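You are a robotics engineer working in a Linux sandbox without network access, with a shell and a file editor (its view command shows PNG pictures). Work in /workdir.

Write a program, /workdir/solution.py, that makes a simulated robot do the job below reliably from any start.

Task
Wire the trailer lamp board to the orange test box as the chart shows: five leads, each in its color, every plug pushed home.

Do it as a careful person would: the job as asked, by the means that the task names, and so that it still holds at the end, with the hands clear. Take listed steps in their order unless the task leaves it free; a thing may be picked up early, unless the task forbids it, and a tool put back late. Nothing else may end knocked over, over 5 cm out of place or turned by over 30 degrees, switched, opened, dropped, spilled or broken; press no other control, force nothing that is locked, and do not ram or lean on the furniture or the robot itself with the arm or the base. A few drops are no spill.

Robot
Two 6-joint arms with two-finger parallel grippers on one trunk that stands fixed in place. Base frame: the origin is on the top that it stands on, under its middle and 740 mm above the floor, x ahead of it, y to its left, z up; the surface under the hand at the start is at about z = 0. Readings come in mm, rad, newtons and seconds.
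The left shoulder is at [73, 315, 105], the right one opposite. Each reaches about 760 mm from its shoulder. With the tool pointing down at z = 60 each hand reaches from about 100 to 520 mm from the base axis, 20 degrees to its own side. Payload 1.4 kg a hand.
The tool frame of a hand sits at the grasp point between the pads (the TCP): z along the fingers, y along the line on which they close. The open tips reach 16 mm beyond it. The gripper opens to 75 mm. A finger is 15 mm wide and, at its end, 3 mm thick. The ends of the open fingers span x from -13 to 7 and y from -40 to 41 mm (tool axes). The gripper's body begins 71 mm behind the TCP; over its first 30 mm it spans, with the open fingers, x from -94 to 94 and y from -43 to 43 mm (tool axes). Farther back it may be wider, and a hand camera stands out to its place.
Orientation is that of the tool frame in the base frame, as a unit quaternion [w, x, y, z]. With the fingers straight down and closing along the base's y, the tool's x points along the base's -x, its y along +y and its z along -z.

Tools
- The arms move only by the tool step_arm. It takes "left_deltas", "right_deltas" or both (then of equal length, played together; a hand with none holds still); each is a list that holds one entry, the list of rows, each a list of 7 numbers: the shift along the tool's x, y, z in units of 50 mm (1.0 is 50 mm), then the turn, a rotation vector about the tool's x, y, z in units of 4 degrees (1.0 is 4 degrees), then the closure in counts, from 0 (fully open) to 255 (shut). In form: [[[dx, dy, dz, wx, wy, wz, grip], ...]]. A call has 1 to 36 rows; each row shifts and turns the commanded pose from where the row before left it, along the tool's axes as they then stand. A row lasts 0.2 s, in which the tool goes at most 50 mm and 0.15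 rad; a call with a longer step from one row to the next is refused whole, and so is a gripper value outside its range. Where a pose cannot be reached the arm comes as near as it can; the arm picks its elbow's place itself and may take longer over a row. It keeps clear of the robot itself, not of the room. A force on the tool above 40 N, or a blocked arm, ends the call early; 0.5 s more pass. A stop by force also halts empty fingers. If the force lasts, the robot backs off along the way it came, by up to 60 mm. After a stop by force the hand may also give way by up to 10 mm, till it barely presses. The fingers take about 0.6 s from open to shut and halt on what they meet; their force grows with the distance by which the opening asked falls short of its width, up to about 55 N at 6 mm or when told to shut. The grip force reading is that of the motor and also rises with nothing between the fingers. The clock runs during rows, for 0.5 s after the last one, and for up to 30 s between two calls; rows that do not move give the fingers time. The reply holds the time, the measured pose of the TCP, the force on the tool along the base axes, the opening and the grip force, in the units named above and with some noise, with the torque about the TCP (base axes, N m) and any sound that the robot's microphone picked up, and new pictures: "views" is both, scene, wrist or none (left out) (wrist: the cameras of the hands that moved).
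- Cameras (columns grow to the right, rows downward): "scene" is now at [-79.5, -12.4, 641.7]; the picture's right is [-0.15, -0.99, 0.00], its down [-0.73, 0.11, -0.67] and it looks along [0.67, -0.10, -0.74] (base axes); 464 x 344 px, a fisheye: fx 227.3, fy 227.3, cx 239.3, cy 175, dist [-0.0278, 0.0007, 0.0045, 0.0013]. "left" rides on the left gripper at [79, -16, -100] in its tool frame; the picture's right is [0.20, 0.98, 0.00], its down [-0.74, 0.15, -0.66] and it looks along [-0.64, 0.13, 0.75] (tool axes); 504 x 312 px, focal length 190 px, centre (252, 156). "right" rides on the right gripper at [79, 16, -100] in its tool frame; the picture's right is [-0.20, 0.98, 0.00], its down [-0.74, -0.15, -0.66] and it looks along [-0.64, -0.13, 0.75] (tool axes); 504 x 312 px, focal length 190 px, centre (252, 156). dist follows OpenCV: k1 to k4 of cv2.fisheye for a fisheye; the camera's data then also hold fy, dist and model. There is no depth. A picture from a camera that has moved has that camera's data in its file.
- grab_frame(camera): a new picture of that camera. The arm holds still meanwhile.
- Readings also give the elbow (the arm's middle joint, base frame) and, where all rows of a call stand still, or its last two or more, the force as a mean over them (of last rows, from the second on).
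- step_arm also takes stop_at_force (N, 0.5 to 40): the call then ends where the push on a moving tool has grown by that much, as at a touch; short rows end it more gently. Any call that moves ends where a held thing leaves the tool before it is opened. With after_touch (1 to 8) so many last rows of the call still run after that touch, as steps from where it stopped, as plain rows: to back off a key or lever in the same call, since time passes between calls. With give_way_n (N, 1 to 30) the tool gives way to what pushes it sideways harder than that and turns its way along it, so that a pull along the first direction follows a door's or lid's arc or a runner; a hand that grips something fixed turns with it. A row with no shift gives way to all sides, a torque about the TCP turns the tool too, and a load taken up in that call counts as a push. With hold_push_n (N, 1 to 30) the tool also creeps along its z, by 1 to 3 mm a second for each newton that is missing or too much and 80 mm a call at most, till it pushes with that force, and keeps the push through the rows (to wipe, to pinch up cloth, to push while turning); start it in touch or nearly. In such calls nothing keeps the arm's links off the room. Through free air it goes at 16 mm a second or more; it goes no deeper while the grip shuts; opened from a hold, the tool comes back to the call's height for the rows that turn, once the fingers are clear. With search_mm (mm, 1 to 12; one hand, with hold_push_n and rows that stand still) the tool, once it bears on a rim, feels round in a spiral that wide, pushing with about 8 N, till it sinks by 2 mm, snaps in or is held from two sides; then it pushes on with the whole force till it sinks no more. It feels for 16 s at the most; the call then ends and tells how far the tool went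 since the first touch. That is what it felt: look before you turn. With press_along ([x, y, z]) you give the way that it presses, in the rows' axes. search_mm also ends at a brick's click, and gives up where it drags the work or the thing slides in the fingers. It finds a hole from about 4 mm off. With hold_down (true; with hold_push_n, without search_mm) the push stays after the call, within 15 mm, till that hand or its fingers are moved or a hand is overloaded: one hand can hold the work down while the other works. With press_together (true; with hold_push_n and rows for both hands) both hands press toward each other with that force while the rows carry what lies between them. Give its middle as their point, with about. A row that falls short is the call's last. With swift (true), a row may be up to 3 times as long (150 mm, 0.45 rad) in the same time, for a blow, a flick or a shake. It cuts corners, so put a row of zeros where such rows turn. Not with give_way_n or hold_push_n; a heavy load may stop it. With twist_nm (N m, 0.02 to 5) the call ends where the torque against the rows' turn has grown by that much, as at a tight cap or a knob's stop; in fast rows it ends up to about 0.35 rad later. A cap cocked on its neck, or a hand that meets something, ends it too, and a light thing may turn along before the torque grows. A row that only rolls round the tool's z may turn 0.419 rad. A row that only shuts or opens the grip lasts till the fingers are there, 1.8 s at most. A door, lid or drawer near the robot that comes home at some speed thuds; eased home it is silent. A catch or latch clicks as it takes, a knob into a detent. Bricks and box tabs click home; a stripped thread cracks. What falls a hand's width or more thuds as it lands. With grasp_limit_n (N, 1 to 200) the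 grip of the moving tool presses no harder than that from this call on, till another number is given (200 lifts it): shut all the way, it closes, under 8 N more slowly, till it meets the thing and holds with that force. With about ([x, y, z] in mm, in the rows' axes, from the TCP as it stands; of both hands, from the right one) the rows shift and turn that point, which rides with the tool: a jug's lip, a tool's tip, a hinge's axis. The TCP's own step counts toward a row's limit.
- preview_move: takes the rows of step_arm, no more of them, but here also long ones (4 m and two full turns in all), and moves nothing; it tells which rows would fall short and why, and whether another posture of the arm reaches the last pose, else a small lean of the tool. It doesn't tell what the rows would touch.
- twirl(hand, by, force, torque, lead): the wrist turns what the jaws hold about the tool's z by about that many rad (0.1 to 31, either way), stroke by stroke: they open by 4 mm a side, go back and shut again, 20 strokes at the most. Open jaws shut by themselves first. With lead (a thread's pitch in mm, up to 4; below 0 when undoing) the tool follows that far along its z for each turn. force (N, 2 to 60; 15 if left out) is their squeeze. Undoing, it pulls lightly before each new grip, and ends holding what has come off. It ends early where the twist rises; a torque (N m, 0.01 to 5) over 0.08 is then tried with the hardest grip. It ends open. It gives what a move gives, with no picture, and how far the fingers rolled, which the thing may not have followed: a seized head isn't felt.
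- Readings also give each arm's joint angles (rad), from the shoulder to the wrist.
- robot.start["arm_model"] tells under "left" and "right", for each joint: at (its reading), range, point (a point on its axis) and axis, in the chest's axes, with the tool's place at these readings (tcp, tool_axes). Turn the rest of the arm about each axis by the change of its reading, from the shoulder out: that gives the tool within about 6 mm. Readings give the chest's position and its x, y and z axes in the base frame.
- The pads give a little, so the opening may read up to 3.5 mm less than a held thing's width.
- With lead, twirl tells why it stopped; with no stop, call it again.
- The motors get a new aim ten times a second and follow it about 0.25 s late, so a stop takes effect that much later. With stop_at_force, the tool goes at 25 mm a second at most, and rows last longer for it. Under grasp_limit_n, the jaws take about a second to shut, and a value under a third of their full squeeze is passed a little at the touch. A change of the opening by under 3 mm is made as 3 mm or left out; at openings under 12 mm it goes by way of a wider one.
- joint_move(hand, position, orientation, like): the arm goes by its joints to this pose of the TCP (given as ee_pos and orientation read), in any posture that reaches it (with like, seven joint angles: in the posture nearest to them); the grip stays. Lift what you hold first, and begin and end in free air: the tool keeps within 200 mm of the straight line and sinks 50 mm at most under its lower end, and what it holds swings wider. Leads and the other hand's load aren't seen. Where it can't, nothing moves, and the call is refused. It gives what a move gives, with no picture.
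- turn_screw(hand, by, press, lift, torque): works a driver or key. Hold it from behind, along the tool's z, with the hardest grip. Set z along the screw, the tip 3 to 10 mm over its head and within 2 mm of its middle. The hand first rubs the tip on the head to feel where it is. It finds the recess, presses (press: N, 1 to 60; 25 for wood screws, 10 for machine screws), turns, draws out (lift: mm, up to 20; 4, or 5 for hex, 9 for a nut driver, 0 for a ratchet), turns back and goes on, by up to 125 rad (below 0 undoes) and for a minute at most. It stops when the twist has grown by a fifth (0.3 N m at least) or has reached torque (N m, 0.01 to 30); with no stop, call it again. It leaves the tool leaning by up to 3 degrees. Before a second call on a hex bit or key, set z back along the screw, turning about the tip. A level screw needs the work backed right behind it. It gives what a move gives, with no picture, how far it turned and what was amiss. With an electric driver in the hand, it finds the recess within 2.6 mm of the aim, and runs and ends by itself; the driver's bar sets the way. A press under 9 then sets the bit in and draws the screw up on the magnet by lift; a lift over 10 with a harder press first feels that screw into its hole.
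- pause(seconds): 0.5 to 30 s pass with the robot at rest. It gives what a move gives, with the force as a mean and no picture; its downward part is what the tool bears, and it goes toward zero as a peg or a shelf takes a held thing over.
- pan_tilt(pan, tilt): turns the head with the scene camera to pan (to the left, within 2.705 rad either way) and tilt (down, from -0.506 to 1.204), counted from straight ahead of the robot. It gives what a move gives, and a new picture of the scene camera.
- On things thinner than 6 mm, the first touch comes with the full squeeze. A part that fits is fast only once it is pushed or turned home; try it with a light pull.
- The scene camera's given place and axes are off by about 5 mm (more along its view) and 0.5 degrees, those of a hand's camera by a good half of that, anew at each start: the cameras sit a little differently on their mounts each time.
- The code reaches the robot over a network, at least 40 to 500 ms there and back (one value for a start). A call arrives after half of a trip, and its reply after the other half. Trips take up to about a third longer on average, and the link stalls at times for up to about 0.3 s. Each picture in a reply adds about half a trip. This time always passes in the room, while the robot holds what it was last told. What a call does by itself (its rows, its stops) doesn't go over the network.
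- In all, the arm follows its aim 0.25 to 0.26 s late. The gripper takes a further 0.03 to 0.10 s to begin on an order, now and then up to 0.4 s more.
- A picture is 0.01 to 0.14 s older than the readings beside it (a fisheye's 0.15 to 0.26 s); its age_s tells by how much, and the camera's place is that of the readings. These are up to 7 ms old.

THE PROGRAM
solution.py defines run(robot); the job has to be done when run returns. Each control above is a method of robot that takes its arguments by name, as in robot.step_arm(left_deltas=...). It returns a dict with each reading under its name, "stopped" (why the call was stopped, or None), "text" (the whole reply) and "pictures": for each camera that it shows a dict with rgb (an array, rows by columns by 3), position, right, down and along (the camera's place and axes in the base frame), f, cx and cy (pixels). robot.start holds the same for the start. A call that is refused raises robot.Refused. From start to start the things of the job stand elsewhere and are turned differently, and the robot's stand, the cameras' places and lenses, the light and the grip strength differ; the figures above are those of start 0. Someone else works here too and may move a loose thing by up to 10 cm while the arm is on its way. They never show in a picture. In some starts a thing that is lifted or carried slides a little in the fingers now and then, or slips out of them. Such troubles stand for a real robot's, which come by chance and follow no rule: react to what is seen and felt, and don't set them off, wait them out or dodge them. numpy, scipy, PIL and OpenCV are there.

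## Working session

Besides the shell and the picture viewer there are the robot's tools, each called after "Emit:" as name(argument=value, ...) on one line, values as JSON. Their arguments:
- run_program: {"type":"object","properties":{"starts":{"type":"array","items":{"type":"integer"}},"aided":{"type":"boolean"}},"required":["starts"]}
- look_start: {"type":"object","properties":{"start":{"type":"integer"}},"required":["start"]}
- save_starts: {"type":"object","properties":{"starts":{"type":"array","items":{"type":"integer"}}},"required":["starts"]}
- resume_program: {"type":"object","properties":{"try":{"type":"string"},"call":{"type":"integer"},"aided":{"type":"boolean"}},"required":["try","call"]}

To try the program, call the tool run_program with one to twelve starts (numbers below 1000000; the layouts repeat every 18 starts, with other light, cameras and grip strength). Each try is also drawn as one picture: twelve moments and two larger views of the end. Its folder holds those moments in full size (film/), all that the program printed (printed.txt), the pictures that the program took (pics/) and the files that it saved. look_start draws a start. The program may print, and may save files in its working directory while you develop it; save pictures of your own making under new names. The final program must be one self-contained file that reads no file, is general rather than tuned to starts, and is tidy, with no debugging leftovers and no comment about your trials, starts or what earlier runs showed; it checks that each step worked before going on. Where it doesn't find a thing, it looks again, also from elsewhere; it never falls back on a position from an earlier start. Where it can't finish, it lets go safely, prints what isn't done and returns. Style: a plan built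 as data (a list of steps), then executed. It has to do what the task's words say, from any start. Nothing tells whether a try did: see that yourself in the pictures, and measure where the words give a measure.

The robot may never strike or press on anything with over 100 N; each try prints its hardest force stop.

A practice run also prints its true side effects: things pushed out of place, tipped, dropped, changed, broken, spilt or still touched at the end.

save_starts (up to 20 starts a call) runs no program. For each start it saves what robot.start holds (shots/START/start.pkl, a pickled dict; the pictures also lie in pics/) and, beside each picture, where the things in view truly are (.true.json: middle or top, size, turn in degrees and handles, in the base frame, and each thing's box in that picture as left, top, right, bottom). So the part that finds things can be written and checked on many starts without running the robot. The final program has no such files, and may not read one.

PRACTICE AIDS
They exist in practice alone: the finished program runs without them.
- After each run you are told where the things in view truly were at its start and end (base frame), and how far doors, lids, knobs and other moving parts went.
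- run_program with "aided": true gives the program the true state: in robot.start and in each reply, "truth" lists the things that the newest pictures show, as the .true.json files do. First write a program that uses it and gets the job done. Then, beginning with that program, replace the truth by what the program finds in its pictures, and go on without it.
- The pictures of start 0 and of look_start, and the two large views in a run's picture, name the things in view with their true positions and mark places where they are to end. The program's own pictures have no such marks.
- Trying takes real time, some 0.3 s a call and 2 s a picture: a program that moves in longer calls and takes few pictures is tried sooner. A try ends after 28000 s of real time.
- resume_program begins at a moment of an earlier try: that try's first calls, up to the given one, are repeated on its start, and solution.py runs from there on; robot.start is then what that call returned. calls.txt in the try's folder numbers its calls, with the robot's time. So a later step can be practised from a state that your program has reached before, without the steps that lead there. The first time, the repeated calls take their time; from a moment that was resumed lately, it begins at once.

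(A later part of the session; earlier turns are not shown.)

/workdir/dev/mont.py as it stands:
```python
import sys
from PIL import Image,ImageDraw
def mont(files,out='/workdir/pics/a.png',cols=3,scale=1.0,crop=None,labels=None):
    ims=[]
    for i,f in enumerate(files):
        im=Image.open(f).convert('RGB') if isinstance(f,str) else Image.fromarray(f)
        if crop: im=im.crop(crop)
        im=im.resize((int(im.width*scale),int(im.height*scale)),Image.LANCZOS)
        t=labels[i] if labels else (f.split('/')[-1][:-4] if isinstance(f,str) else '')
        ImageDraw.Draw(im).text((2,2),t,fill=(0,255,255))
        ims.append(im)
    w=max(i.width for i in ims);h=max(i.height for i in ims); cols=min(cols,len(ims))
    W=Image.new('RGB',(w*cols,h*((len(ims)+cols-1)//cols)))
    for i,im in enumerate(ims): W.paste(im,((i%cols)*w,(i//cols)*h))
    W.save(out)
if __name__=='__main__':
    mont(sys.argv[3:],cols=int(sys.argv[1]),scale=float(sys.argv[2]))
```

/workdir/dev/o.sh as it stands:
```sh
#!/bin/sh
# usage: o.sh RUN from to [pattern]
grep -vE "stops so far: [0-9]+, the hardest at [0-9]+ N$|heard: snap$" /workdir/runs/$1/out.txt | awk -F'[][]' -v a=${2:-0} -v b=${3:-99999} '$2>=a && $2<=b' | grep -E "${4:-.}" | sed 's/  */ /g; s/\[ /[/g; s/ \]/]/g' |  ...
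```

```bash
cd /workdir && cat src/g_work.py
```

```text
# ---------------------------------------------------------------- looking for plugs

def viewpoints(bench, hand, spots):
    """Joint angles from which a hand's camera looks down on the bench, and which of some spots it then sees well."""
    x = RANDOM.uniform([130, -1.9, 100, -0.7, 0.0, -1.9], [620, 1.9, 210, 0.7, 1.0, 1.9], (6000, 6))
    position = hand.chain.base + np.c_[x[:, 0] * np.cos(x[:, 1]), x[:, 0] * np.sin(x[:, 1]), x[:, 2]]
    T = leaning(position, x[:, 1] + x[:, 3], x[:, 4], x[:, 5])
    q, room = hand.joints(T)
    q, T = q[room > 0.15], T[room > 0.15]
    good = (bench.clearance(hand, q) > 40) & (bench.apart(hand, q) > 40) & (bench.over_cords(hand, q) > 30)
    q, T = q[good], T[good]
    sight = (T @ hand.mount)[:, None, :3, 3] - spots
    return q, in_clear_view(hand, T, spots) & (size(sight) < 330) & (sight[..., 2] > 0.62 * size(sight))


def scan(bench, hands, spots, weights, most):
    """Yields pictures, each with its hand, that cover the likeliest spots first."""
    weights = weights.copy()
    for _ in range(most):
        hand = min(hands, key=lambda hand: size(spots[weights.argmax()] - hand.chain.base))
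        if not bench.other(hand).kind:
            bench.park(bench.other(hand))
        q, sees = viewpoints(bench, hand, spots)
        best = np.argmax(sees @ weights / (1 + 0.15 * size(q - hand.q)))
        weights[weights.argmax()] *= 0.5
        weights[sees[best]] *= 0.1
        bench.travel(hand, q[best])
        yield hand, hand.look()


def loose_plugs(bench, hand, picture, colour):
    """The plugs of a colour that lie on the table, each with its score."""
    sight = PlugSight(picture, colour, hand.table)
    found = [(score, plug) for score, plug in sight.lying()
             if bench.off_panels(middle(plug)) > 3 and size(middle(plug) - hand.chain.base) < 640]
    note('look', hand, sight, *[plug for _, plug in found])  #dev
    return found


def bench_spots(bench):
    spots = level_grid(RADIUS, (-10, -700), (600, 900), 35).reshape(-1, 3)
    reach = np.min([size(spots - hand.chain.base) for hand in bench.hands], 0)
    return spots[(reach > 110) & (reach < 590) & (bench.off_panels(spots) > 10)]


def survey_leads(bench):
    """Notes where each lead's plugs lie."""
    spots, best = bench_spots(bench), {}
    aside = np.abs(spots[:, 1] - bench.box.place[1])
    weights = np.exp(-((aside - 420) / 190) ** 4 - ((spots[:, 0] - 350) / 220) ** 4)
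    for hand in bench.hands:
        own = (spots[:, 1] > bench.box.place[1]) == (hand is bench.left)
        for _, picture in scan(bench, [hand], spots[own], weights[own], 3):
            for colour in COLOURS:
                for score, plug in loose_plugs(bench, hand, picture, colour):
                    if score > best.get(colour, 0):
                        best[colour], bench.last_seen[colour] = score, middle(plug)
    say('survey', {c: (float(round(best[c], 2)), bench.last_seen[c][:2].round().tolist()) for c in best})  #dev


def neighbours(hand, picture, plug):
    """How much of the table is taken up by cords and plugs: beside the sleeve and beside the pin, on the left and on the right."""
    level = pose(plug[:3, 3]) @ about(2, np.arctan2(plug[1, 2], plug[0, 2]))
    likes = np.max([likeness(picture.rgb, colour, hand.table) for colour in COLOURS], 0)
    return np.array([[sample(likes, picture.project(apply(level, [[a, side * b, 0] for a in along for b in across]))[None]).mean()
                      for side in (1, -1)]
                     for along, across in ((range(-26, -5, 2), range(11, 19, 2)), (range(3, 18, 2), range(6, 15, 2)))])


def find_plug(bench, grips, most):
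    """A loose plug of the lead at hand, with the best of some grips (hand, kind, cost) for it and the hand's pose."""
    spots, ways = bench_spots(bench), []
    weights = 0.004 + np.exp(-(size(spots - bench.last_seen.get(bench.colour, spots.mean(0))) / 90) ** 2)
    for count, (viewer, picture) in enumerate(scan(bench, [hand for hand, _, _ in grips], spots, weights, most)):
        for score, plug in loose_plugs(bench, viewer, picture, bench.colour):
            crowd = neighbours(viewer, picture, plug).max(1)
            for hand, kind, extra in grips:
                cost, T = plan_pick(bench, hand, plug, kind == "pin")
                cost += extra + 10 * crowd[int(kind == "pin")] + 40 * short(score, 0.42) + 3 * RANDOM.random()
                ways.append((cost, hand, kind, plug, T))
        if ways and min(way[0] for way in ways) < 14 + 4 * count:
            say('found', bench.colour, 'views', count + 1, 'costs', np.sort([way[0] for way in ways])[:4])  #dev
            return min(ways, key=lambda way: way[0])[1:]
    say('costs', np.sort([way[0] for way in ways])[:4])  #dev
    raise Trouble(f"no {bench.colour} plug is seen where it can be taken")


# ---------------------------------------------------------------- taking and passing plugs

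def between_pads(hand, plug):
    """The hold that closing the fingers on a plug gives."""
    local = inv(hand.pose) @ plug
    return pose(local[:3, 3] * [1, 0, 1]) @ about(1, angle_of(local))


def measure_hold(hand, colour):
    """Updates how the plug sits between the pads; the camera tells little of its distance and angle."""
    sight, guess = hand.sight(colour), hand.pose @ hand.hold
    plug, score = fit_plug([sight], guess, (3, 0.4, 3, 0.01, 0.02, 0))
    wide, wide_score = fit_plug([sight], guess, (8, 0.4, 8, 0.01, 0.03, 0))
    if wide_score > score + 0.08:
        plug, score = wide, wide_score
    ray = unit(plug[:3, 3] - sight.picture.camera[:3, 3])
    plug = pose(0.7 * ray * ((guess - plug)[:3, 3] @ ray)) @ plug
    note('hold', hand, sight, plug)  #dev
    say('   hold', hand.side, 'score', round(score, 2), 'off', (inv(guess) @ plug)[:3, 3], 'angle', np.degrees([angle_of(hand.hold), angle_of(inv(hand.pose) @ plug)]), hand.opening)  #dev
    if score > 0.22:
        hand.hold = inv(hand.pose) @ plug


def grips(hand, kind):
    return 0.8 < hand.opening < 4.5 if kind == "pin" else 9.5 < hand.opening < 13.8


def pick(bench, hand, kind, plug, T):
    """Takes a plug off the table, by its pin or its sleeve."""
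    colour, by_pin = bench.colour, kind == "pin"
    say('pick', colour, hand.side, kind, plug[:3, 3], plug[:2, 2], 'angle', np.degrees(angle_of(inv(T) @ plug)).round(), 'tilt', np.degrees(T[2, 1]).round())  #dev
    bench.last_seen[colour] = middle(plug)
    if not bench.other(hand).kind:
        bench.park(bench.other(hand))
    hand.open_to(30)
    bench.travel(hand, hand.joints(raised(T, 45))[0])
    link = inv(plug) @ T
    for height, least in ((14, 0.27), (4, 0)):
        sight = hand.sight(colour)
        seen, score = fit_plug([sight], plug, (0, 4, 4, 0.1, 0, 0), pull=0.002)
        note('pick', hand, sight, seen)  #dev
        say('   seen', round(score, 2), (inv(plug) @ seen)[:3, 3])  #dev
        if score < least:
            raise Trouble(f"the {colour} plug is no longer where it was seen")
        if score > 0.27:
            plug, picture = seen, sight.picture
        hand.line(raised(plug @ link, height))
    crowd = neighbours(hand, picture, plug)[0] > 0.45
    width = 18 if by_pin else 24
    aside = np.cross(UP, plug[:3, 2]) * (int(crowd[1]) - int(crowd[0])) * (width / 2 - (4 if by_pin else 5.5))
    say('   crowd', neighbours(hand, picture, plug).ravel() * 10, aside)  #dev
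    hand.open_to(width)
    tips = [[x, side * (hand.opening / 2 + 3), 15.3] for x in (-5.7, 6.1) for side in (1, -1)]
    for _ in range(3):
        goal = pose(aside) @ plug @ link
        hand.settle(raised(goal, 12 if crowd.any() else 4))
        hand.press(raised(goal, -2), 1.5)
        eye, rise = picture.camera[:3, 3], apply(hand.pose, tips)[:, 2].min() + 0.8 + RADIUS - plug[2, 3]
        plug = pose((plug[:3, 3] - eye) * np.clip(rise, -4, 4) / (plug[2, 3] - eye[2])) @ plug
        miss = (inv(pose(aside) @ plug) @ hand.pose @ inv(link))[:3, 3]
        say('   down', 'rise', rise.round(1), 'miss', miss)  #dev
        if abs(miss[2]) < (1.7 if by_pin else 4) and abs(miss[1]) < 4:
            break
        hand.line(raised(hand.pose, 5), free=False)
    else:
        hand.press(raised(pose(aside) @ plug @ link, -2), 1.5)
    hold = between_pads(hand, plug)
    hand.open_to(0)
    say('   closed', hand.opening)  #dev
    if not grips(hand, kind):
        raise Trouble(f"the {hand.side} hand missed the {colour} plug")
    hand.hold, hand.kind = hold, kind
    hand.line(raised(plug @ link, 45))


def hoist(bench, hand):
    """Lifts the held end till the lead hangs free."""
    outward = (hand.pose[:3, 3] - hand.chain.base) * [1, 1, 0]
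    bench.travel(hand, reaching(hand, hand.chain.base + unit(outward) * np.clip(size(outward), 300, 450) + HOIST * UP)[0][0], pace=22)
    peek(bench, 'hoisted', hand)  #dev


def lay_out(bench, hand):
    """Lets the lead's free end down on bare table within the right hand's reach."""
    if not bench.other(hand).kind:
        bench.park(bench.other(hand))
    hoist(bench, hand)
    spot, high, low = plan_laying(bench, hand)
    bench.travel(hand, high, pace=20)
    bench.robot.pause(seconds=2)
    peek(bench, 'high', hand)  #dev
    bench.travel(hand, low, pace=18)
    peek(bench, 'low', hand)  #dev
    bench.last_seen[bench.colour] = spot


def release(bench, hand):
    hand.hold = hand.kind = None
    hand.open_to(30)
    with suppress(Trouble):
        hand.line(backed(hand.pose, 45), pace=20)
    bench.park(hand)


def put_down(bench, hand):
    """Lays the held plug on the nearest bare table and lets go."""
    spots = bench_spots(bench)
    q, room = reaching(hand, spots + 35 * UP)
    cost = (1000 * short(room, 0.12) + size(spots - hand.pose[:3, 3]) + 3 * short(bare(bench, spots), 50)
            + 5 * short(bench.clearance(hand, q, 3), 30) + 5 * short(bench.apart(hand, q), 40) + 5 * short(bench.slack(hand, hand.forward(q)), 50))
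    with suppress(Trouble):
        bench.travel(hand, q[cost.argmin()], pace=22)
    bench.last_seen[bench.colour] = hand.pose[:3, 3] * [1, 1, 0]
    release(bench, hand)


def take_lead(bench):
    """Takes either end of the lead off the table."""
    hand, *way = find_plug(bench, [(bench.right, "pin", 0), (bench.left, "sleeve", 4), (bench.right, "sleeve", 8)], 12)
    pick(bench, hand, *way)
    if hand.kind == "pin":
        hoist(bench, hand)


def take_loose_end(bench):
    pick(bench, *find_plug(bench, [(bench.right, "pin", 0)], 3))


def take_other_end(bench):
    lay_out(bench, bench.left)
    take_loose_end(bench)


def move_lead(bench):
    lay_out(bench, bench.right)
    drop_right(bench)


def drop_left(bench):
    put_down(bench, bench.left)


def drop_right(bench):
    put_down(bench, bench.right)


def hand_over(bench):
    """Passes the plug from the right hand, which has it by the pin, to the left, which takes the sleeve from the back."""
    giver, taker, colour, hold = bench.right, bench.left, bench.colour, hold_behind(rad(25))
    anchors = [panel.sockets()[index, 1] for panel, index in bench.own_sockets()]
    given, roll = plan_meeting(bench, hold, np.array([bench.box.place[0] - 70, max(anchors + [bench.box.place[1]]) - 160, 180]))
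    link = about(2, roll) @ inv(hold)
    bench.park(taker)
    bench.travel(giver, giver.joints(given)[0], pace=22)
    taker.open_to(34)
    for _ in range(3):
        sights = []
        bench.travel(taker, taker.joints(backed(giver.pose @ giver.hold @ link, 50))[0])
        for distance in (12, 0):
            sights.append(taker.sight(colour))
            giver.note(taker.reply)
            expected = giver.pose @ giver.hold
            plug, score = fit_plug(sights, expected, (3, 3, 3, 0.05, 0.05, 0))
            wide, wide_score = fit_plug(sights, expected, (7, 7, 7, 0.15, 0.15, 0))
            if wide_score > score + 0.1:
                plug, score = wide, wide_score
            note('take', taker, sights[-1], plug)  #dev
            say('   seen', round(score, 2), (inv(expected) @ plug)[:3, 3], np.degrees(turn_of(inv(expected) @ plug)))  #dev
            if not grips(giver, "pin"):
                raise Trouble(f"the {colour} plug slipped out of the right hand")
            plug = plug if score > 0.25 else expected
            taker.line(backed(plug @ link, distance))
        taker.settle(plug @ link)
        taken = between_pads(taker, plug)
        taker.open_to(0)
        say('   closed', taker.opening)  #dev
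        if grips(taker, "back"):
            break
        taker.open_to(34)
        taker.line(backed(taker.pose, 50))
    else:
        raise Trouble(f"the left hand can't take the {colour} plug over")
    giver.open_to(14)
    giver.hold, giver.kind, taker.hold, taker.kind = None, None, taken, "back"
    giver.line(backed(giver.pose, 45))
    measure_hold(taker, colour)
    bench.park(giver)


# ---------------------------------------------------------------- setting plugs

class Seat:
    """The left hand's work at one socket. Places are those of the pin's tip as the arm reads them."""

    def __init__(self, bench, panel, index):
        self.hand, self.socket = bench.left, panel.sockets()[index]
        self.turn, self.top = plan_insertion(bench, self.hand, self.hand.hold, self.socket)
        self.tip = apply(self.hand.hold, [0, 0, PIN])
        self.axes = about(2, self.turn)[:3, :2].T

    def over(self, height, aside=(0, 0), tilt=(0, 0)):
        mouth = pose(self.socket + aside @ self.axes, tilt @ self.axes)
        return mouth @ upright((PIN + height) * UP, self.turn) @ inv(self.hand.hold)

    @property
    def place(self):
        return apply(self.hand.pose, self.tip)

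    def aim(self):
        """Comes down over the socket as the camera shows it."""
        for height, reach in ((30, 22), (8, 0), (3, 0)):
            picture = self.hand.look()
            rings = find_rings(picture, self.socket[2], self.socket - reach - 12, self.socket + reach + 12)
            near = [ring for ring in rings if size(ring - self.socket) < reach]
            centre, share = fit_ring(picture, near[0] if near else self.socket)
            note('hover', self.hand, PlugSight(picture, 'blue', self.hand.table), self.hand.pose @ self.hand.hold)  #dev
            say('   socket', (centre - self.socket)[:2], round(share, 2), len(near))  #dev
            if share > 0.5:
                self.socket = centre
            self.hand.line(self.over(height))

    def touch(self, aside):
        """Sets the tip down; gives how deep it sank and, if the ring shows, the way from the tip to its centre."""
        self.hand.settle(self.over(2, aside), self.tip)
        self.hand.press(self.over(-3, aside), 4, self.tip)
        picture = self.hand.look()
        centre, share = fit_ring(picture, self.place - aside @ self.axes)
        depth, miss = self.socket[2] - self.place[2], centre - self.place
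        note('touch', self.hand, PlugSight(picture, 'blue', self.hand.table), self.hand.pose @ self.hand.hold)  #dev
        say('   sunk', round(depth, 1), 'aside', np.array(aside), 'miss', self.axes @ miss, round(share, 2), np.array(self.hand.reply['left_ft_force']))  #dev
        return depth, miss + aside @ self.axes if share > 0.5 else np.zeros(3)

    def enter(self):
        """Feels the panel's level beside the hole, then tries the hole till the pin sinks in."""
        for _ in range(3):
            depth, miss = self.touch(np.array([0, 5.0]))
            self.socket = self.socket + miss + (2.5 - depth) * UP
            self.hand.line(self.over(3, (0, 5)), free=False)
            if abs(depth - 2.5) < 3:
                break
        for attempt in range(16):
            depth, miss = self.touch(RANDOM.normal(0, [2, 0.7]) * np.clip(attempt / 5 - 0.6, 0, 1.3))
            if depth > 4.7:
                self.socket = np.r_[self.place[:2], self.socket[2]]
                return True
            self.socket = self.socket + 0.7 * np.clip(miss, -4, 4)
            self.hand.line(self.over(3), free=False)
        return False

    def push_home(self):
        """Pushes till the plug snaps in, rocking it if it binds."""
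        rocks = [rad(lean) * np.array([np.cos(way), np.sin(way)]) for lean in (3, 6) for way in rad([90, 270, 0, 180])]
        self.hand.snapped = False
        for force, tilt in [(8, (0, 0)), (14, (0, 0))] + [(14, tilt) for tilt in rocks]:
            self.hand.press(self.over(-PIN, tilt=tilt), force, self.tip)
            say('   pushed', force, np.degrees(tilt), self.hand.snapped, self.place - self.socket, np.array(self.hand.reply['left_ft_force']))  #dev
            if self.hand.snapped:
                break
        self.hand.press(self.over(-PIN), 0, self.tip)
        say('   eased', self.place - self.socket)  #dev
        return self.hand.snapped


def insert(bench):
    """Sets the plug that the left hand holds in the next of its sockets, pushes it home and lets go."""
    hand, colour = bench.left, bench.colour
    panel, index = next(seat for seat in bench.seats(colour) if seat not in bench.plugged)
    seat = Seat(bench, panel, index)
    if bench.right.kind:
        bench.travel(bench.right, plan_waiting(bench, np.array([hand.pose, seat.over(seat.top - PIN), seat.over(0)])), pace=22)
    bench.travel(hand, hand.joints(seat.over(seat.top - PIN))[0], pace=22)
    peek(bench, 'top', hand)  #dev
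    seat.aim()
    if not (seat.enter() and seat.push_home()):
        hand.line(seat.over(seat.top - PIN), free=False)
        raise Trouble(f"the {colour} plug doesn't go home in the {panel.name}")
    leave = seat.over(seat.top - PIN)
    hand.open_to(28)
    hand.hold = hand.kind = None
    bench.plugged[panel, index] = colour
    hand.line(backed(hand.pose, 30))
    note('after', hand, hand.sight(colour), upright(seat.socket))  #dev
    say('   truth', [(t['centre'], t['tilt']) for t in hand.reply.get('truth') or [] if t['name'] == colour + ' bullet plug'])  #dev
    hand.line(leave, pace=20)


def unplug(bench):
    """Draws the end that is set out again, to get at the other by lifting the lead."""
    hand, colour, (panel, index) = bench.left, bench.colour, bench.own_sockets()[0]
    bench.park(bench.right)
    hand.hold = hold_behind(rad(25))
    seat = Seat(bench, panel, index)
    hand.open_to(28)
    bench.travel(hand, hand.joints(seat.over(seat.top - PIN))[0])
    hand.line(backed(seat.over(-PIN), 30))
    sight = hand.sight(colour)
    plug, score = fit_plug([sight], upright(seat.socket, seat.turn), (4, 4, 0, 0, 0, 0))
    note('unplug', hand, sight, plug)  #dev
    say('   seen', round(score, 2), plug[:3, 3] - seat.socket)  #dev
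    if score > 0.25:
        seat.socket = plug[:3, 3]
    hand.line(seat.over(-PIN))
    hand.settle(seat.over(-PIN))
    hand.open_to(0)
    if not grips(hand, "back"):
        raise Trouble(f"the left hand missed the {colour} plug")
    for force in (6, 12, 18, 24):
        hand.press(seat.over(-PIN + 4), -force, seat.tip)
        say('   pulled', force, seat.place - seat.socket, np.array(hand.reply['left_ft_force'])); peek(bench, 'pulled', hand)  #dev
        if seat.place[2] > seat.socket[2]:
            break
    else:
        hand.press(seat.over(-PIN), 0, seat.tip)
        raise Trouble(f"the {colour} plug doesn't come out")
    del bench.plugged[panel, index]
    hand.kind = "back"
    hand.line(seat.over(seat.top - PIN), free=False)
```

```bash
cd /workdir && cat dev/lib.py dev/notes.py dev/pk.py dev/pz.py dev/ins3.py; ls runs | tail -12; ls runs/024_start0 | head -8; ls runs/024_start0 | wc -l
```

```text
import pickle,sys,glob,json; sys.path.insert(0,'/workdir/dev')
from mont import mont
import numpy as np
np.set_printoptions(precision=2,suppress=True,linewidth=200)
def src(*names):
    return '\n'.join(open(f).read() for f in sorted(glob.glob('/workdir/src/*.py')) if not names or f.split('/')[-1][0] in names)
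def start(i): return pickle.load(open(f'/workdir/shots/{i}/start.pkl','rb'))
def log(run): return pickle.load(open(glob.glob(f'/workdir/runs/{run}*/log.pkl')[0],'rb'))
def zoom(rgb,c,h,k,lines=(),dots=(),gamma=1):
    import cv2
    x,y=np.round(c).astype(int); M=np.array([[k,0,(h-x+.5)*k-.5],[0,k,(h-y+.5)*k-.5]],float)
    im=cv2.warpAffine(rgb,M,(int(2*h*k),int(2*h*k)),flags=cv2.INTER_CUBIC); im=(255*(im/255.)**gamma).astype(np.uint8)
    f=lambda u:np.round(((np.asarray(u)-[x-h,y-h])*k-.5)*16).astype(np.int32)
    for l in lines: cv2.polylines(im,[f(l)],False,(0,255,255),1,cv2.LINE_AA,4)
    for d,col in zip(dots,[(255,0,255),(0,255,255),(255,255,0),(255,0,0)]):
        for u in d: cv2.circle(im,tuple(map(int,f(u))),16,col,-1,cv2.LINE_AA,4)
    return im
def topic(d):
    p=Picture.__new__(Picture); p.__dict__.update(d); return p
def tplugs(truth,colour=''):
    out=[]
    for t in truth or []:
        if 'plug' in t['name'] and t['name'].startswith(colour):
            a=np.radians(t['yaw']+90); out.append((t['name'].split()[0],np.array(t['centre'],float),np.array([np.cos(a),np.sin(a),0]),t))
    return out
def plug_lines(p,P):
    l=inv(p.camera)@P; f,a=l[:3,3],l[:3,2]; s=unit(np.cross(a,f)); t=np.cross(a,s); ph=np.linspace(-np.pi/2,np.pi/2,12)[:,None]
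    arc=6.5*(np.sin(ph)*s+np.cos(ph)*t); fc=np.sign(-a@f); rear=6.5*(np.sin(ph)*s+fc*np.cos(ph)*t)
    L=[np.vstack([f+arc,(f-28*a+rear)[::-1],f+arc[:1]]),np.array([f+2*s,f+2*s+14*a,f-2*s+14*a,f-2*s])]
    return [p.project(x,np.eye(4)) for x in L]
def tablecol(pics):
    c=np.vstack([chroma(p.rgb[:100:3,::3]).reshape(-1,2) for p in pics]); return np.median(c,0)
def bench_of(run,name='cal'):
    class R:
        start=log(run)['start']; Refused=KeyError
        def joint_move(s,**k): return s.start
    b=Bench(R()); d=pickle.load(open(glob.glob(f'/workdir/runs/{run}*/{name}.pkl')[0],'rb'))
    for h,s in zip(b.hands,d['hands']): h.__dict__.update(s)
    b.box.place,b.board.place=d['places']; return b
def jq(r,side): return np.array(r[side+'_joint angles'])[Chain.JOINTS]
import sys
exec(open('/workdir/dev/lib.py').read()); exec(src())
# usage: notes.py run first last [tags] [half]
L=log(sys.argv[1]); a,b=int(sys.argv[2]),int(sys.argv[3]); tags=sys.argv[4].split(',') if len(sys.argv)>4 and sys.argv[4]!='all' else None
h=int(sys.argv[5]) if len(sys.argv)>5 else 55
ims=[];lab=[]
for n in L['notes']:
    if a<=n['n']<=b and (not tags or n['tag'] in tags):
        p=topic(n['pic']); lines=[l for P in n['plugs'] for l in plug_lines(p,P)]
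        if h==0: im=zoom(p.rgb,[252,252],252,1,lines)[:312]
        else: im=zoom(p.rgb,p.project(apply(n['plugs'][0],[0,0,-8])) if n['plugs'] else [252,156],h,140/h,lines,gamma=0.8)
        ims.append(im); lab.append(f"{n['n']} {n['tag']} {n['side']}")
mont(ims,cols=5 if h else 3,labels=lab)
exec(open('/workdir/dev/lib.py').read()); exec(src())
# usage: pk.py run:call ...   whole pictures of the notes nearest to those calls
ims=[];lab=[]
for a in sys.argv[1:]:
    run,c=a.split(':'); L=log(run); n=min(L['notes'],key=lambda n:abs(n['n']-int(c)))
    p=topic(n['pic']); lines=[l for P in n['plugs'] for l in plug_lines(p,P)]
    ims.append(zoom(p.rgb,[252,252],252,1,lines)[:312]); lab.append(f"{run[-6:]} {n['n']} {n['tag']} {n['side']}")
mont(ims,cols=3,labels=lab)
exec(open('/workdir/dev/lib.py').read()); exec(src())
# usage: pz.py half run:call ...   zooms round the first plug of the notes nearest to those calls
ims=[];lab=[]; h=int(sys.argv[1])
for a in sys.argv[2:]:
    run,c=a.split(':'); L=log(run); n=min(L['notes'],key=lambda n:abs(n['n']-int(c)))
    p=topic(n['pic']); lines=[l for P in n['plugs'] for l in plug_lines(p,P)]
    ims.append(zoom(p.rgb,p.project(apply(n['plugs'][0],[0,0,4])),h,140/h,lines,gamma=0.7)); lab.append(f"{run[-6:]} {n['n']} {n['tag']}")
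mont(ims,cols=5,labels=lab)
import re
exec(open('/workdir/dev/lib.py').read()); exec(src())
R_=[]
for run in sys.argv[1:]:
    L=log(run); txt=open(glob.glob(f'/workdir/runs/{run}*/out.txt')[0]).read(); b=bench_of(run); h=b.left
    steps=[(int(m[0]),m[1],m[2]) for m in re.findall(r'\[(\d+)\] STEP (\w+) (lamp board|test box)',txt)]
    N=L['notes']
    for i,n in enumerate(N):
        if not(n['tag']=='hover' and N[i-1]['tag']=='hover'): continue
        hn=N[i-2]; tk=N[i-3]
        _,c,pan=[s for s in steps if s[0]<=n['n']][-1]
        P=[t for t in n['truth'] if t['name']==('trailer lamp board' if pan=='lamp board' else 'five way test box')]
        if not P: continue
        P=P[0]; a=np.radians(P['yaw']+90); F=pose([*P['centre'][:2],0],[0,0,a])
        s=apply(F,[-18,BOARD_SOCKETS[CHART[c]],39] if pan=='lamp board' else [12,BOX_SOCKETS[CHART[c]],48])
        ts=[t for t in n['truth'] if t['name']==c+' bullet plug' and size(np.array(t['centre'])-s)<70]
        if not ts: continue
        t=ts[0]; panel=b.board if pan=='lamp board' else b.box; so=panel.sockets()[panel.labels.index(CHART[c])]
        ring,share=fit_ring(topic(n['pic']),so)
        true=apply(inv(n['pose']),ring+np.array(t['centre'])-s)
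        fit=apply(inv(hn['pose'])@hn['plugs'][0],[0,0,-12]); nom=apply(hold_behind(rad(25)),[0,0,-12])
        m=re.search(r'\[%d\] +hold left score (\S+) off \[(.*?)\]'%hn['n'],txt); off=np.array(m[2].split(),float)
        prior=fit-(inv(hn['pose'])@hn['plugs'][0])[:3,:3]@off
        ray=unit(true-h.mount[:3,3]); up=np.cross([0,1,0],ray)
        f=lambda v:np.array([(v-true)@ray,(v-true)@up])
        R_.append(np.r_[f(nom),f(prior),f(fit),true[1],float(m[1])]); print(run[-1],hn['n'],c[:3],t['tilt'],np.round(R_[-1],1))
R_=np.array(R_); g=R_[:,-1]>0.4
print('along ray / across: nominal, prior, fit'); print(R_[g].mean(0)); print(R_[g].std(0))
021_start0
022_start0
023_start0
023_start1
023_start2
023_start3
024_start0
024_start1
024_start2
024_start3
024_start4
024_start5
cal.pkl
calls.txt
film
film.png
log.pkl
out.txt
pics
printed.txt
55
```

```bash
cd /workdir && for s in 0 1 2 4; do echo "== $s"; W=120 dev/o.sh 024_start$s 0 99999 "STEP|TROUBLE|robot:|END" | sed 's/ STEP//' | awk '{printf "%s | ", $0} END {print ""}' | sed "s/'//g; s/None/-/g" | cut -c1-3800; done
```

```text
== 0
[65] brown (-, -, 0) take_lead 147 | [75] robot: step_arm right hand out of reach, approached as far as the arm can: row 3 (row 3: the arm would meet the rob | [76] TROUBLE the right arm was stopped: out of reach | [84] brown (-, -, 0) take_lead 191 | [92] robot: step_arm right hand out of reach, approached as far as the arm can: row 1 (row 1: the arm would meet the rob | [93] TROUBLE the right arm was stopped: out of reach | [101] brown (-, -, 0) take_lead 226 | [120] brown (-, pin, 0) hand_over 226 | [133] brown (back, -, 0) take_other_end 297 | [159] brown (back, pin, 0) insert 326 | [183] brown (-, pin, 1) hand_over 406 | [199] brown (back, -, 1) insert 442 | [223] green (-, -, 0) take_lead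 499 | [251] green (-, pin, 0) hand_over 506 | [263] green (back, -, 0) take_other_end 579 | [278] TROUBLE no green plug is seen where it can be taken | [283] green (back, -, 0) take_other_end 626 | [296] TROUBLE no green plug is seen where it can be taken | [300] green (back, -, 0) take_other_end 675 | [320] green (back, pin, 0) insert 706 | [354] green (-, pin, 1) hand_over 792 | [368] green (back, -, 1) insert 827 | [396] white (-, -, 0) take_lead 892 | [411] white (sleeve, -, 0) take_other_end 923 | [418] robot: step_arm left hand out of reach, approached as far as the arm can: row 33 (row 33: the arm would meet the r | [419] TROUBLE the left arm was stopped: out of reach | [424] white (sleeve, -, 0) take_other_end 958 | [437] TROUBLE no white plug is seen where it can be taken | [442] white (sleeve, -, 0) drop_left 1008 | [446] white (-, -, 0) take_lead 1030 | [462] white (-, pin, 0) hand_over 1030 | [480] white (back, -, 0) take_other_end 1110 | [502] white (back, pin, 0) insert 1138 | [533] white (-, pin, 1) hand_over 1237 | [547] white (back, -, 1) insert 1275 | [578] yellow (-, -, 0) take_lead 1344 | [592] yellow (sleeve, -, 0) take_other_end 1377 | [607] TROUBLE no yellow plug is seen where it can be taken | [612] yellow (sleeve, -, 0) take_other_end 1427 | [632] yellow (sleeve, pin, 0) drop_left 1460 | [636] yellow (-, pin, 0) hand_over 1503 | [649] yellow (back, -, 0) take_other_end 1537 | [665] robot: step_arm right hand out of reach, approached as far as the arm can: row 33 (row 33: the arm would meet the  | [666] TROUBLE the right arm was stopped: out of reach | [670] yellow (back, -, 0) take_other_end 1612 | [684] TROUBLE no yellow plug is seen where it can be taken | [689] yellow (back, -, 0) take_other_end 1662 | [711] yellow (back, pin, 0) insert 1694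 | [744] yellow (-, pin, 1) hand_over 1798 | [758] yellow (back, -, 1) insert 1831 | [781] blue (-, -, 0) take_lead 1884 | [796] blue (sleeve, -, 0) take_other_end 1916 | [819] blue (sleeve, pin, 0) drop_left 1948 | [820] robot: step_arm left hand out of reach, approached as far as the arm can: row 1 (row 1: the arm would meet the rob | [824] blue (-, pin, 0) hand_over 1989 | [838] blue (back, -, 0) take_other_end 2024 | [861] blue (back, pin, 0) insert 2054 | [887] robot: step_arm stopped in row 7 (left hand): the force on the tool passed its limit at 40 N (the readings are fro | [888] TROUBLE the left arm was stopped: stopped in row 7 (left hand): the force on the tool passed its limit at 40 N (th | [890] blue (back, pin, 0) insert 2136 | [892] robot: step_arm heard: pop | [915] blue (-, pin, 1) hand_over 2186 | [929] blue (back, -, 1) insert 2226 | [958] END 10 2297.3 214.488785093 | 
== 1
[65] green (-, -, 0) take_lead 154 | [89] green (-, pin, 0) hand_over 154 | [102] green (back, -, 0) take_other_end 249 | [109] robot: step_arm left hand out of reach, approached as far as the arm can: row 34 (row 34: the arm would meet the r | [110] TROUBLE the left arm was stopped: out of reach | [115] green (back, -, 0) take_other_end 281 | [138] green (back, pin, 0) insert 311 | [160] green (-, pin, 1) hand_over 389 | [177] green (back, -, 1) insert 427 | [208] brown (-, -, 0) take_lead 501 | [230] brown (-, pin, 0) hand_over 506 | [244] brown (back, -, 0) take_other_end 579 | [264] brown (back, pin, 0) insert 609 | [289] brown (-, pin, 1) hand_over 689 | [303] brown (back, -, 1) insert 728 | [330] white (-, -, 0) take_lead 794 | [342] white (sleeve, -, 0) take_other_end 827 | [357] TROUBLE no white plug is seen where it can be taken | [362] white (sleeve, -, 0) take_other_end 880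 | [383] white (sleeve, pin, 0) drop_left 913 | [387] white (-, pin, 0) hand_over 956 | [402] white (back, -, 0) take_other_end 994 | [417] TROUBLE no white plug is seen where it can be taken | [422] white (back, -, 0) take_other_end 1047 | [442] white (back, pin, 0) insert 1082 | [468] white (-, pin, 1) hand_over 1176 | [482] white (back, -, 1) insert 1217 | [511] yellow (-, -, 0) take_lead 1291 | [548] yellow (-, pin, 0) hand_over 1367 | [561] yellow (back, -, 0) take_other_end 1446 | [588] yellow (back, pin, 0) insert 1476 | [611] yellow (-, pin, 1) hand_over 1566 | [625] yellow (back, -, 1) insert 1602 | [651] blue (-, -, 0) take_lead 1668 | [666] blue (sleeve, -, 0) take_other_end 1703 | [681] TROUBLE no blue plug is seen where it can be taken | [686] blue (sleeve, -, 0) take_other_end 1750 | [731] TROUBLE the right hand missed the blue plug | [736] blue (sleeve, -, 0) drop_left 1867 | [737] robot: step_arm left hand out of reach, approached as far as the arm can: row 1 (row 1: the arm would meet the rob | [741] blue (-, -, 0) take_lead 1890 | [757] blue (-, pin, 0) hand_over 1903 | [770] blue (back, -, 0) take_other_end 1972 | [792] robot: step_arm stopped in row 1 (right hand): the force on the tool passed its limit at 40 N (the readings are fr | [794] blue (back, pin, 0) insert 2004 | [829] blue (-, pin, 1) hand_over 2116 | [848] blue (back, -, 1) insert 2163 | [875] END 10 2225.6 199.142358054 | 
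== 2
[64] green (-, -, 0) take_lead 131 | [81] green (-, pin, 0) hand_over 131 | [94] green (back, -, 0) take_other_end 200 | [119] green (back, pin, 0) insert 226 | [146] green (-, pin, 1) hand_over 307 | [161] green (back, -, 1) insert 339 | [185] brown (-, -, 0) take_lead 394 | [213] brown (-, pin, 0) hand_over 398 | [229] brown (back, -, 0) take_other_end 468 | [254] brown (back, pin, 0) insert 495 | [277] brown (-, pin, 1) hand_over 567 | [292] brown (back, -, 1) insert 602 | [327] white (-, -, 0) take_lead 673 | [339] white (sleeve, -, 0) take_other_end 697 | [366] white (sleeve, pin, 0) drop_left 726 | [370] white (-, pin, 0) hand_over 769 | [383] white (back, -, 0) take_other_end 798 | [397] robot: step_arm right hand out of reach, approached as far as the arm can: row 19 (row 19: the arm would meet the  | [398] TROUBLE the right arm was stopped: out of reach | [403] white (back, -, 0) take_other_end 847 | [433] white (back, pin, 0) insert 881 | [460] white (-, pin, 1) hand_over 976 | [480] white (back, -, 1) insert 1018 | [514] yellow (-, -, 0) take_lead 1085 | [536] yellow (sleeve, -, 0) take_other_end 1124 | [551] TROUBLE no yellow plug is seen where it can be taken | [556] yellow (sleeve, -, 0) take_other_end 1175 | [583] yellow (sleeve, pin, 0) drop_left 1204 | [587] yellow (-, pin, 0) hand_over 1253 | [602] yellow (back, -, 0) take_other_end 1287 | [616] robot: step_arm right hand out of reach, approached as far as the arm can: row 33 (row 33: the arm would meet the  | [617] TROUBLE the right arm was stopped: out of reach | [622] yellow (back, -, 0) take_other_end 1340 | [649] yellow (back, pin, 0) insert 1369 | [678] yellow (-, pin, 1) hand_over 1466 | [696] yellow (back, -, 1) insert 1502 | [730] blue (-, -, 0) take_lead 1567 | [745] blue (sleeve, -, 0) take_other_end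 1597 | [760] TROUBLE no blue plug is seen where it can be taken | [765] blue (sleeve, -, 0) take_other_end 1642 | [785] blue (sleeve, pin, 0) drop_left 1672 | [789] blue (-, pin, 0) hand_over 1712 | [805] blue (back, -, 0) take_other_end 1749 | [821] robot: step_arm right hand out of reach, approached as far as the arm can: row 1 (row 1: the arm would meet the ro | [822] TROUBLE the right arm was stopped: out of reach | [827] blue (back, -, 0) take_other_end 1791 | [852] blue (back, pin, 0) insert 1822 | [895] blue (-, pin, 1) hand_over 1947 | [914] blue (back, -, 1) insert 1983 | [946] END 10 2043.2 185.925844302 | 
== 4
[64] brown (-, -, 0) take_lead 137 | [84] brown (-, pin, 0) hand_over 137 | [96] brown (back, -, 0) take_other_end 212 | [122] brown (back, pin, 0) insert 240 | [145] brown (-, pin, 1) hand_over 310 | [159] brown (back, -, 1) insert 340 | [186] green (-, -, 0) take_lead 395 | [207] green (-, pin, 0) hand_over 399 | [221] green (back, -, 0) take_other_end 462 | [244] green (back, pin, 0) insert 490 | [275] green (-, pin, 1) hand_over 568 | [289] green (back, -, 1) insert 600 | [317] white (-, -, 0) take_lead 658 | [335] white (sleeve, -, 0) take_other_end 690 | [355] white (sleeve, pin, 0) drop_left 719 | [359] white (-, pin, 0) hand_over 757 | [372] white (back, -, 0) take_other_end 788 | [392] white (back, pin, 0) insert 813 | [420] white (-, pin, 1) hand_over 893 | [435] white (back, -, 1) insert 929 | [459] robot: step_arm stopped in row 10 (left hand): the force on the tool passed its limit at 40 N (the readings are fr | [460] TROUBLE the left arm was stopped: stopped in row 10 (left hand): the force on the tool passed its limit at 40 N (t | [465] white (back, -, 1) insert 980 | [466] robot: step_arm heard: pop | [491] yellow (-, -, 0) take_lead 1032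 | [508] yellow (sleeve, -, 0) take_other_end 1063 | [530] yellow (sleeve, pin, 0) drop_left 1092 | [534] yellow (-, pin, 0) hand_over 1136 | [547] yellow (back, -, 0) take_other_end 1167 | [563] TROUBLE the yellow plug is no longer where it was seen | [567] robot: step_arm right hand out of reach, approached as far as the arm can: row 5 (row 5: joint 4 at its end (1 is  | [569] yellow (back, -, 0) take_other_end 1221 | [583] TROUBLE no yellow plug is seen where it can be taken | [588] yellow (back, -, 0) take_other_end 1276 | [601] TROUBLE no yellow plug is seen where it can be taken | [606] yellow (back, -, 0) drop_left 1323 | [610] yellow (-, -, 0) take_lead 1345 | [637] yellow (-, pin, 0) hand_over 1345 | [651] yellow (back, -, 0) take_other_end 1424 | [676] yellow (back, pin, 0) insert 1453 | [704] yellow (-, pin, 1) hand_over 1546 | [719] yellow (back, -, 1) insert 1580 | [744] blue (-, -, 0) take_lead 1638 | [760] blue (sleeve, -, 0) take_other_end 1667 | [774] TROUBLE no blue plug is seen where it can be taken | [779] blue (sleeve, -, 0) take_other_end 1712 | [792] TROUBLE no blue plug is seen where it can be taken | [797] blue (sleeve, -, 0) drop_left 1760 | [801] blue (-, -, 0) take_lead 1781 | [816] blue (-, pin, 0) hand_over 1781 | [825] robot: step_arm left hand out of reach, approached as far as the arm can: row 1 (row 1: the arm would meet the oth | [825] TROUBLE the left arm was stopped: out of reach | [829] robot: step_arm left hand out of reach, approached as far as the arm can: row 1 (row 1: the arm would meet the oth | [829] blue (-, pin, 0) hand_over 1845 | [830] robot: step_arm left hand out of reach, approached as far as the arm can: row 1 (row 1: the arm would meet the oth | [830] TROUBLE the left arm was stopped: out of reach | [834] robot: step_arm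 left hand out of reach, approached as far as the arm can: row 1 (row 1: the arm would meet the oth | [834] blue (-, pin, 0) drop_right 1856 | [838] blue (-, -, 0) take_lead 1856 | [862] blue (-, pin, 0) hand_over 1878 | [881] blue (back, -, 0) take_other_end 1955 | [901] blue (back, pin, 0) insert 1983 | [934] blue (-, pin, 1) hand_over 2066 | [951] blue (back, -, 1) insert 2101 | [979] END 10 2163.0 191.973481461 | 
```

```bash
cd /workdir && tail -30 runs/024_start3/out.txt | cut -c1-200
```

```text
[92] costs []
[92] TROUBLE no white plug is seen where it can be taken
[97] STEP white ('sleeve', None, 0) take_other_end 227
[99]    peek hoisted [124.  10. 517.] lean 79.0 [([120, 4, 507], 12), ([127, -45, 144], 2)]
[99]    laying 3.6 [ 294. -131.] 141.0
[102]    peek high [ 296. -132.  510.] lean 95.0 [([298, -140, 501], 3), ([320, -184, 144], 2)]
[105]    peek low [104.  31.  80.] lean 1.0 [([103, 38, 68], 92), ([109, -193, 6], 90)]
[111] costs []
[111] TROUBLE no white plug is seen where it can be taken
[116] STEP white ('sleeve', None, 0) drop_left 276
[120] STEP white (None, None, 0) take_lead 295
[122] found white views 1 costs [ 3.6  7.3 11.1]
[122] pick white right pin [88.8 49.8  6.5] [0.2 1. ] angle -90.0 tilt 0.0
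[126]    seen nan [ 0.  -5.4 -2. ]
[128]    seen nan [ 0.  -0.3  0.2]
[129] Traceback (most recent call last):
  File "solution.py", line 1504, in run
    execute(bench,make_plan(bench))
    ~~~~~~~^^^^^^^^^^^^^^^^^^^^^^^^
  File "solution.py", line 1451, in execute
    action(bench)
    ~~~~~~^^^^^^^
  File "solution.py", line 1201, in take_lead
    pick(bench, hand, *way)
    ~~~~^^^^^^^^^^^^^^^^^^^
  File "solution.py", line 1129, in pick
    crowd = neighbours(hand, picture, plug)[0] > 0.45
                             ^^^^^^^
UnboundLocalError: cannot access local variable 'picture' where it is not associated with a value
```

```bash
cd /workdir && for s in 0 2; do echo "== $s"; W=130 dev/o.sh 024_start$s 0 99999 "peek (hoisted|high|low)|laying|no .* plug is seen|costs" | sed 's/peek //' | head -60 | tail -42; done
```

```text
== 0
[285] laying 10.0 [240. -201.] 135.0
[288] high [241. -202. 516.] lean 96.0 [([263, -189, 214], 2), ([240, -214, 514], 70)]
[290] low [65. -22. 79.] lean 0.0 [([303, -178, 6], 90), ([66, -24, 68], 26)]
[296] costs [48.1 55. 55.3]
[296] TROUBLE no green plug is seen where it can be taken
[302] hoisted [63. -20. 520.] lean 80.0 [([80, -42, 222], 3), ([59, -30, 516], 54)]
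[302] laying 12.2 [272. -178.] 143.0
[305] high [276. -178. 511.] lean 95.0 [([313, -165, 212], 1), ([276, -189, 510], 69)]
[308] low [73. -25. 77.] lean 0.0 [([272, -220, 7], 90), ([74, -28, 66], 26)]
[310] found green views 1 costs [1.4]
[398] found white views 1 costs [5.9 7. 112.9 114.4]
[413] hoisted [265. 508. 525.] lean 81.0 [([366, 587, 171], 9), ([265, 513, 515], 10)]
[413] laying 11.2 [221. -204.] 136.0
[417] high [218. -203. 518.] lean 96.0 [([254, -211, 155], 9), ([217, -217, 510], 4)]
[426] hoisted [42. -32. 518.] lean 80.0 [([-10, -75, 145], 8), ([37, -42, 507], 12)]
[426] laying 12.4 [265. -189.] 134.0
[429] high [269. -187. 521.] lean 96.0 [([272, -216, 155], 6), ([269, -201, 513], 4)]
[431] low [90. -7. 77.] lean 1.0 [([413, -178, 6], 90), ([91, -4, 65], 92)]
[437] costs [48.8 55.7 55.8]
[437] TROUBLE no white plug is seen where it can be taken
[448] found white views 1 costs [2.4 7.3 11.]
[462] hoisted [103. 17. 528.] lean 81.0 [([110, -14, 55], 2), ([100, 15, 503], 165)]
[483] hoisted [186. -96. 528.] lean 89.0 [([171, -109, 196], 5), ([184, -105, 525], 64)]
[483] laying 13.0 [192. -164.] 124.0
[486] high [193. -165. 513.] lean 95.0 [([177, -191, 181], 3), ([192, -175, 510], 69)]
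[488] low [55. 48. 80.] lean 1.0 [([198, -232, 7], 90), ([56, 46, 71], 26)]
[492] found white views 2 costs [3.6]
[580] found yellow views 1 costs [6.9 7.9 119.3 123.]
[594] hoisted [298. 528. 521.] lean 80.0 [([352, 569, 148], 2), ([299, 532, 511], 10)]
[594] laying 10.2 [251. -187.] 137.0
[598] high [244. -183. 525.] lean 96.0 [([261, -243, 152], 1), ([244, -197, 516], 5)]
[601] low [69. -13. 80.] lean 0.0 [([305, -187, 7], 90), ([69, -9, 69], 90)]
[607] costs [42.2 44.1 45.3]
[607] TROUBLE no yellow plug is seen where it can be taken
[614] hoisted [66. -9. 520.] lean 80.0 [([-3, -42, 144], 12), ([62, -18, 510], 11)]
[614] laying 13.0 [259. -175.] 137.0
[617] high [264. -179. 506.] lean 94.0 [([258, -188, 131], 9), ([265, -192, 497], 3)]
[620] low [73. -2. 79.] lean 1.0 [([323, -225, 7], 90), ([74, 2, 68], 91)]
[622] found yellow views 1 costs [4.2]
[652] hoisted [185. -101. 514.] lean 87.0 [([183, -111, 511], 62), ([142, -121, 229], 39)]
[652] laying 10.7 [224. -201.] 131.0
[655] high [225. -205. 516.] lean 95.0 [([225, -217, 514], 70), ([185, -221, 231], 40)]
== 2
[348] low [77. 13. 80.] lean 0.0 [([72, 18, 69], 91), ([383, -125, 7], 90)]
[350] found white views 1 costs [1.4]
[386] hoisted [202. -22. 518.] lean 87.0 [([121, 1, 349], 48), ([196, -29, 515], 62)]
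[386] laying 4.0 [279. -100.] 142.0
[389] high [285. -103. 517.] lean 87.0 [([211, -107, 346], 43), ([280, -111, 513], 62)]
[391] low [88. 60. 80.] lean 1.0 [([150, -157, 7], 90), ([84, 60, 71], 25)]
[395] found white views 2 costs [3.2]
[405] hoisted [98. 9. 523.] lean 80.0 [([89, -43, 217], 52), ([91, 3, 519], 55)]
[405] laying 3.3 [321. -122.] 140.0
[408] high [327. -120. 513.] lean 95.0 [([333, -142, 199], 46), ([323, -129, 510], 69)]
[410] low [132. 45. 81.] lean 1.0 [([222, -150, 8], 85), ([128, 45, 72], 25)]
[414] found white views 2 costs [8.8]
[516] found yellow views 1 costs [6.1 7.6 143.8 145.4]
[538] hoisted [359. 641. 521.] lean 88.0 [([415, 682, 149], 2), ([359, 646, 511], 13)]
[538] laying 3.9 [290. -121.] 149.0
[542] high [292. -119. 514.] lean 95.0 [([345, -134, 142], 9), ([287, -130, 506], 6)]
[545] low [76. 14. 81.] lean 1.0 [([399, -79, 6], 90), ([72, 19, 70], 100)]
[551] costs [60.5 68.3]
[551] TROUBLE no yellow plug is seen where it can be taken
[558] hoisted [82. 9. 525.] lean 81.0 [([130, -40, 145], 8), ([74, 2, 515], 20)]
[558] laying 3.5 [276. -102.] 148.0
[561] high [282. -97. 519.] lean 87.0 [([306, -146, 140], 2), ([277, -107, 511], 13)]
[563] low [65. 36. 81.] lean 1.0 [([384, -147, 7], 90), ([60, 41, 70], 101)]
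[565] found yellow views 1 costs [7.]
[604] hoisted [202. -15. 515.] lean 79.0 [([196, -24, 511], 53), ([178, -16, 234], 37)]
[604] laying 4.0 [278. -131.] 138.0
[607] high [284. -131. 512.] lean 94.0 [([279, -141, 510], 69), ([265, -139, 229], 35)]
[610] low [94. 41. 82.] lean 0.0 [([89, 40, 71], 25), ([208, -218, 7], 90)]
[614] found yellow views 2 costs [6.3]
[624] hoisted [103. 13. 525.] lean 81.0 [([95, 6, 521], 55), ([71, -113, 243], 23)]
[624] laying 3.5 [284. -112.] 140.0
[627] high [291. -108. 513.] lean 95.0 [([287, -118, 512], 69), ([292, -120, 214], 39)]
[630] low [95. 56. 80.] lean 1.0 [([91, 55, 70], 25), ([235, -184, 7], 93)]
[634] found yellow views 2 costs [2.1]
[732] found blue views 1 costs [6.1 7.6 161. 163.7]
[747] hoisted [417. 496. 518.] lean 87.0 [([418, 498, 509], 4), ([461, 514, 155], 4)]
[747] laying 3.5 [312. -108.] 151.0
[751] high [319. -104. 509.] lean 94.0 [([315, -115, 500], 3), ([305, -170, 142], 1)]
[754] low [97. 20. 80.] lean 0.0 [([91, 26, 70], 91), ([410, -79, 6], 90)]
[760] costs [59.4 64.5 66.]
[760] TROUBLE no blue plug is seen where it can be taken
[767] hoisted [103. 13. 531.] lean 82.0 [([96, 6, 521], 9), ([56, -42, 160], 3)]
```

```bash
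cd /workdir && W=150 dev/o.sh 024_start5 0 99999 "STEP|TROUBLE|robot:|END" | sed 's/ STEP//' | awk '{printf "%s | ", $0} END {print ""}' | sed "s/'//g; s/None/-/g" | cut -c1-6000; cat runs/024_start5/printed.txt | tail -12 | cut -c1-200
```

```text
[64] green (-, -, 0) take_lead 167 | [80] green (-, pin, 0) hand_over 167 | [92] green (back, -, 0) take_other_end 248 | [113] green (back, pin, 0) insert 279 | [136] green (-, pin, 1) hand_over 357 | [150] green (back, -, 1) insert 394 | [182] brown (-, -, 0) take_lead 470 | [200] brown (-, pin, 0) hand_over 474 | [215] brown (back, -, 0) take_other_end 557 | [238] brown (back, pin, 0) insert 589 | [263] brown (-, pin, 1) hand_over 682 | [278] brown (back, -, 1) insert 722 | [306] white (-, -, 0) take_lead 787 | [324] white (sleeve, -, 0) take_other_end 828 | [349] white (sleeve, pin, 0) drop_left 863 | [353] white (-, pin, 0) hand_over 913 | [367] white (back, -, 0) take_other_end 950 | [384] robot: step_arm right hand out of reach, approached as far as the arm can: row 3 (row 3: the arm would meet the robots body; short by 3.0 mm an | [385] TROUBLE the right arm was stopped: out of reach | [390] white (back, -, 0) take_other_end 1003 | [411] white (back, pin, 0) insert 1039 | [438] white (-, pin, 1) hand_over 1135 | [456] white (back, -, 1) insert 1183 | [484] yellow (-, -, 0) take_lead 1251 | [496] yellow (sleeve, -, 0) take_other_end 1283 | [519] yellow (sleeve, pin, 0) drop_left 1314 | [523] yellow (-, pin, 0) hand_over 1368 | [557] yellow (back, -, 0) take_other_end 1438 | [584] yellow (back, pin, 0) insert 1474 | [612] yellow (-, pin, 1) hand_over 1584 | [626] yellow (back, -, 1) insert 1622 | [670] blue (-, -, 0) take_lead 1722 | [688] blue (sleeve, -, 0) take_other_end 1758 | [702] TROUBLE no blue plug is seen where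 it can be taken | [707] blue (sleeve, -, 0) take_other_end 1806 | [729] blue (sleeve, pin, 0) drop_left 1839 | [733] blue (-, pin, 0) hand_over 1886 | [749] blue (back, -, 0) take_other_end 1927 | [781] blue (back, pin, 0) insert 1960 | [811] blue (-, pin, 1) hand_over 2072 | [825] blue (back, -, 1) insert 2103 | [987] TROUBLE the blue plug doesnt go home in the lamp board | [992] blue (back, -, 1) insert 2444 | [1065] TROUBLE the blue plug doesnt go home in the lamp board | [1070] blue (back, -, 1) drop_left 2631 | [1074] blue (-, -, 1) take_loose_end 2654 | [1083] TROUBLE no blue plug is seen where it can be taken | [1090] blue (-, -, 1) unplug 2690 | [1100] TROUBLE the left hand missed the blue plug | [1108] blue (-, -, 1) take_loose_end 2733 | [1115] TROUBLE no blue plug is seen where it can be taken | [1123] blue (-, -, 1) unplug 2790 | [1135] TROUBLE the left hand missed the blue plug | [1143] blue (-, -, 1) take_loose_end 2833 | [1149] TROUBLE no blue plug is seen where it can be taken | [1157] blue (-, -, 1) unplug 2875 | [1169] TROUBLE the left hand missed the blue plug | [1177] blue (-, -, 1) take_loose_end 2925 | [1184] TROUBLE no blue plug is seen where it can be taken | [1192] blue (-, -, 1) unplug 2975 | [1200] TROUBLE the left hand missed the blue plug | [1208] blue (-, -, 1) take_loose_end 3014 | [1214] TROUBLE no blue plug is seen where it can be taken | [1221] blue (-, -, 1) unplug 3053 | [1233] TROUBLE the left hand missed the blue plug | [1241] END 9 3099.5 285.56899574 | 
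blue lead: the blue plug doesn't go home in the lamp board
blue lead: the blue plug doesn't go home in the lamp board
blue lead: no blue plug is seen where it can be taken
blue lead: the left hand missed the blue plug
blue lead: no blue plug is seen where it can be taken
blue lead: the left hand missed the blue plug
blue lead: no blue plug is seen where it can be taken
blue lead: the left hand missed the blue plug
blue lead: no blue plug is seen where it can be taken
blue lead: the left hand missed the blue plug
blue lead: no blue plug is seen where it can be taken
blue lead: the left hand missed the blue plug
```

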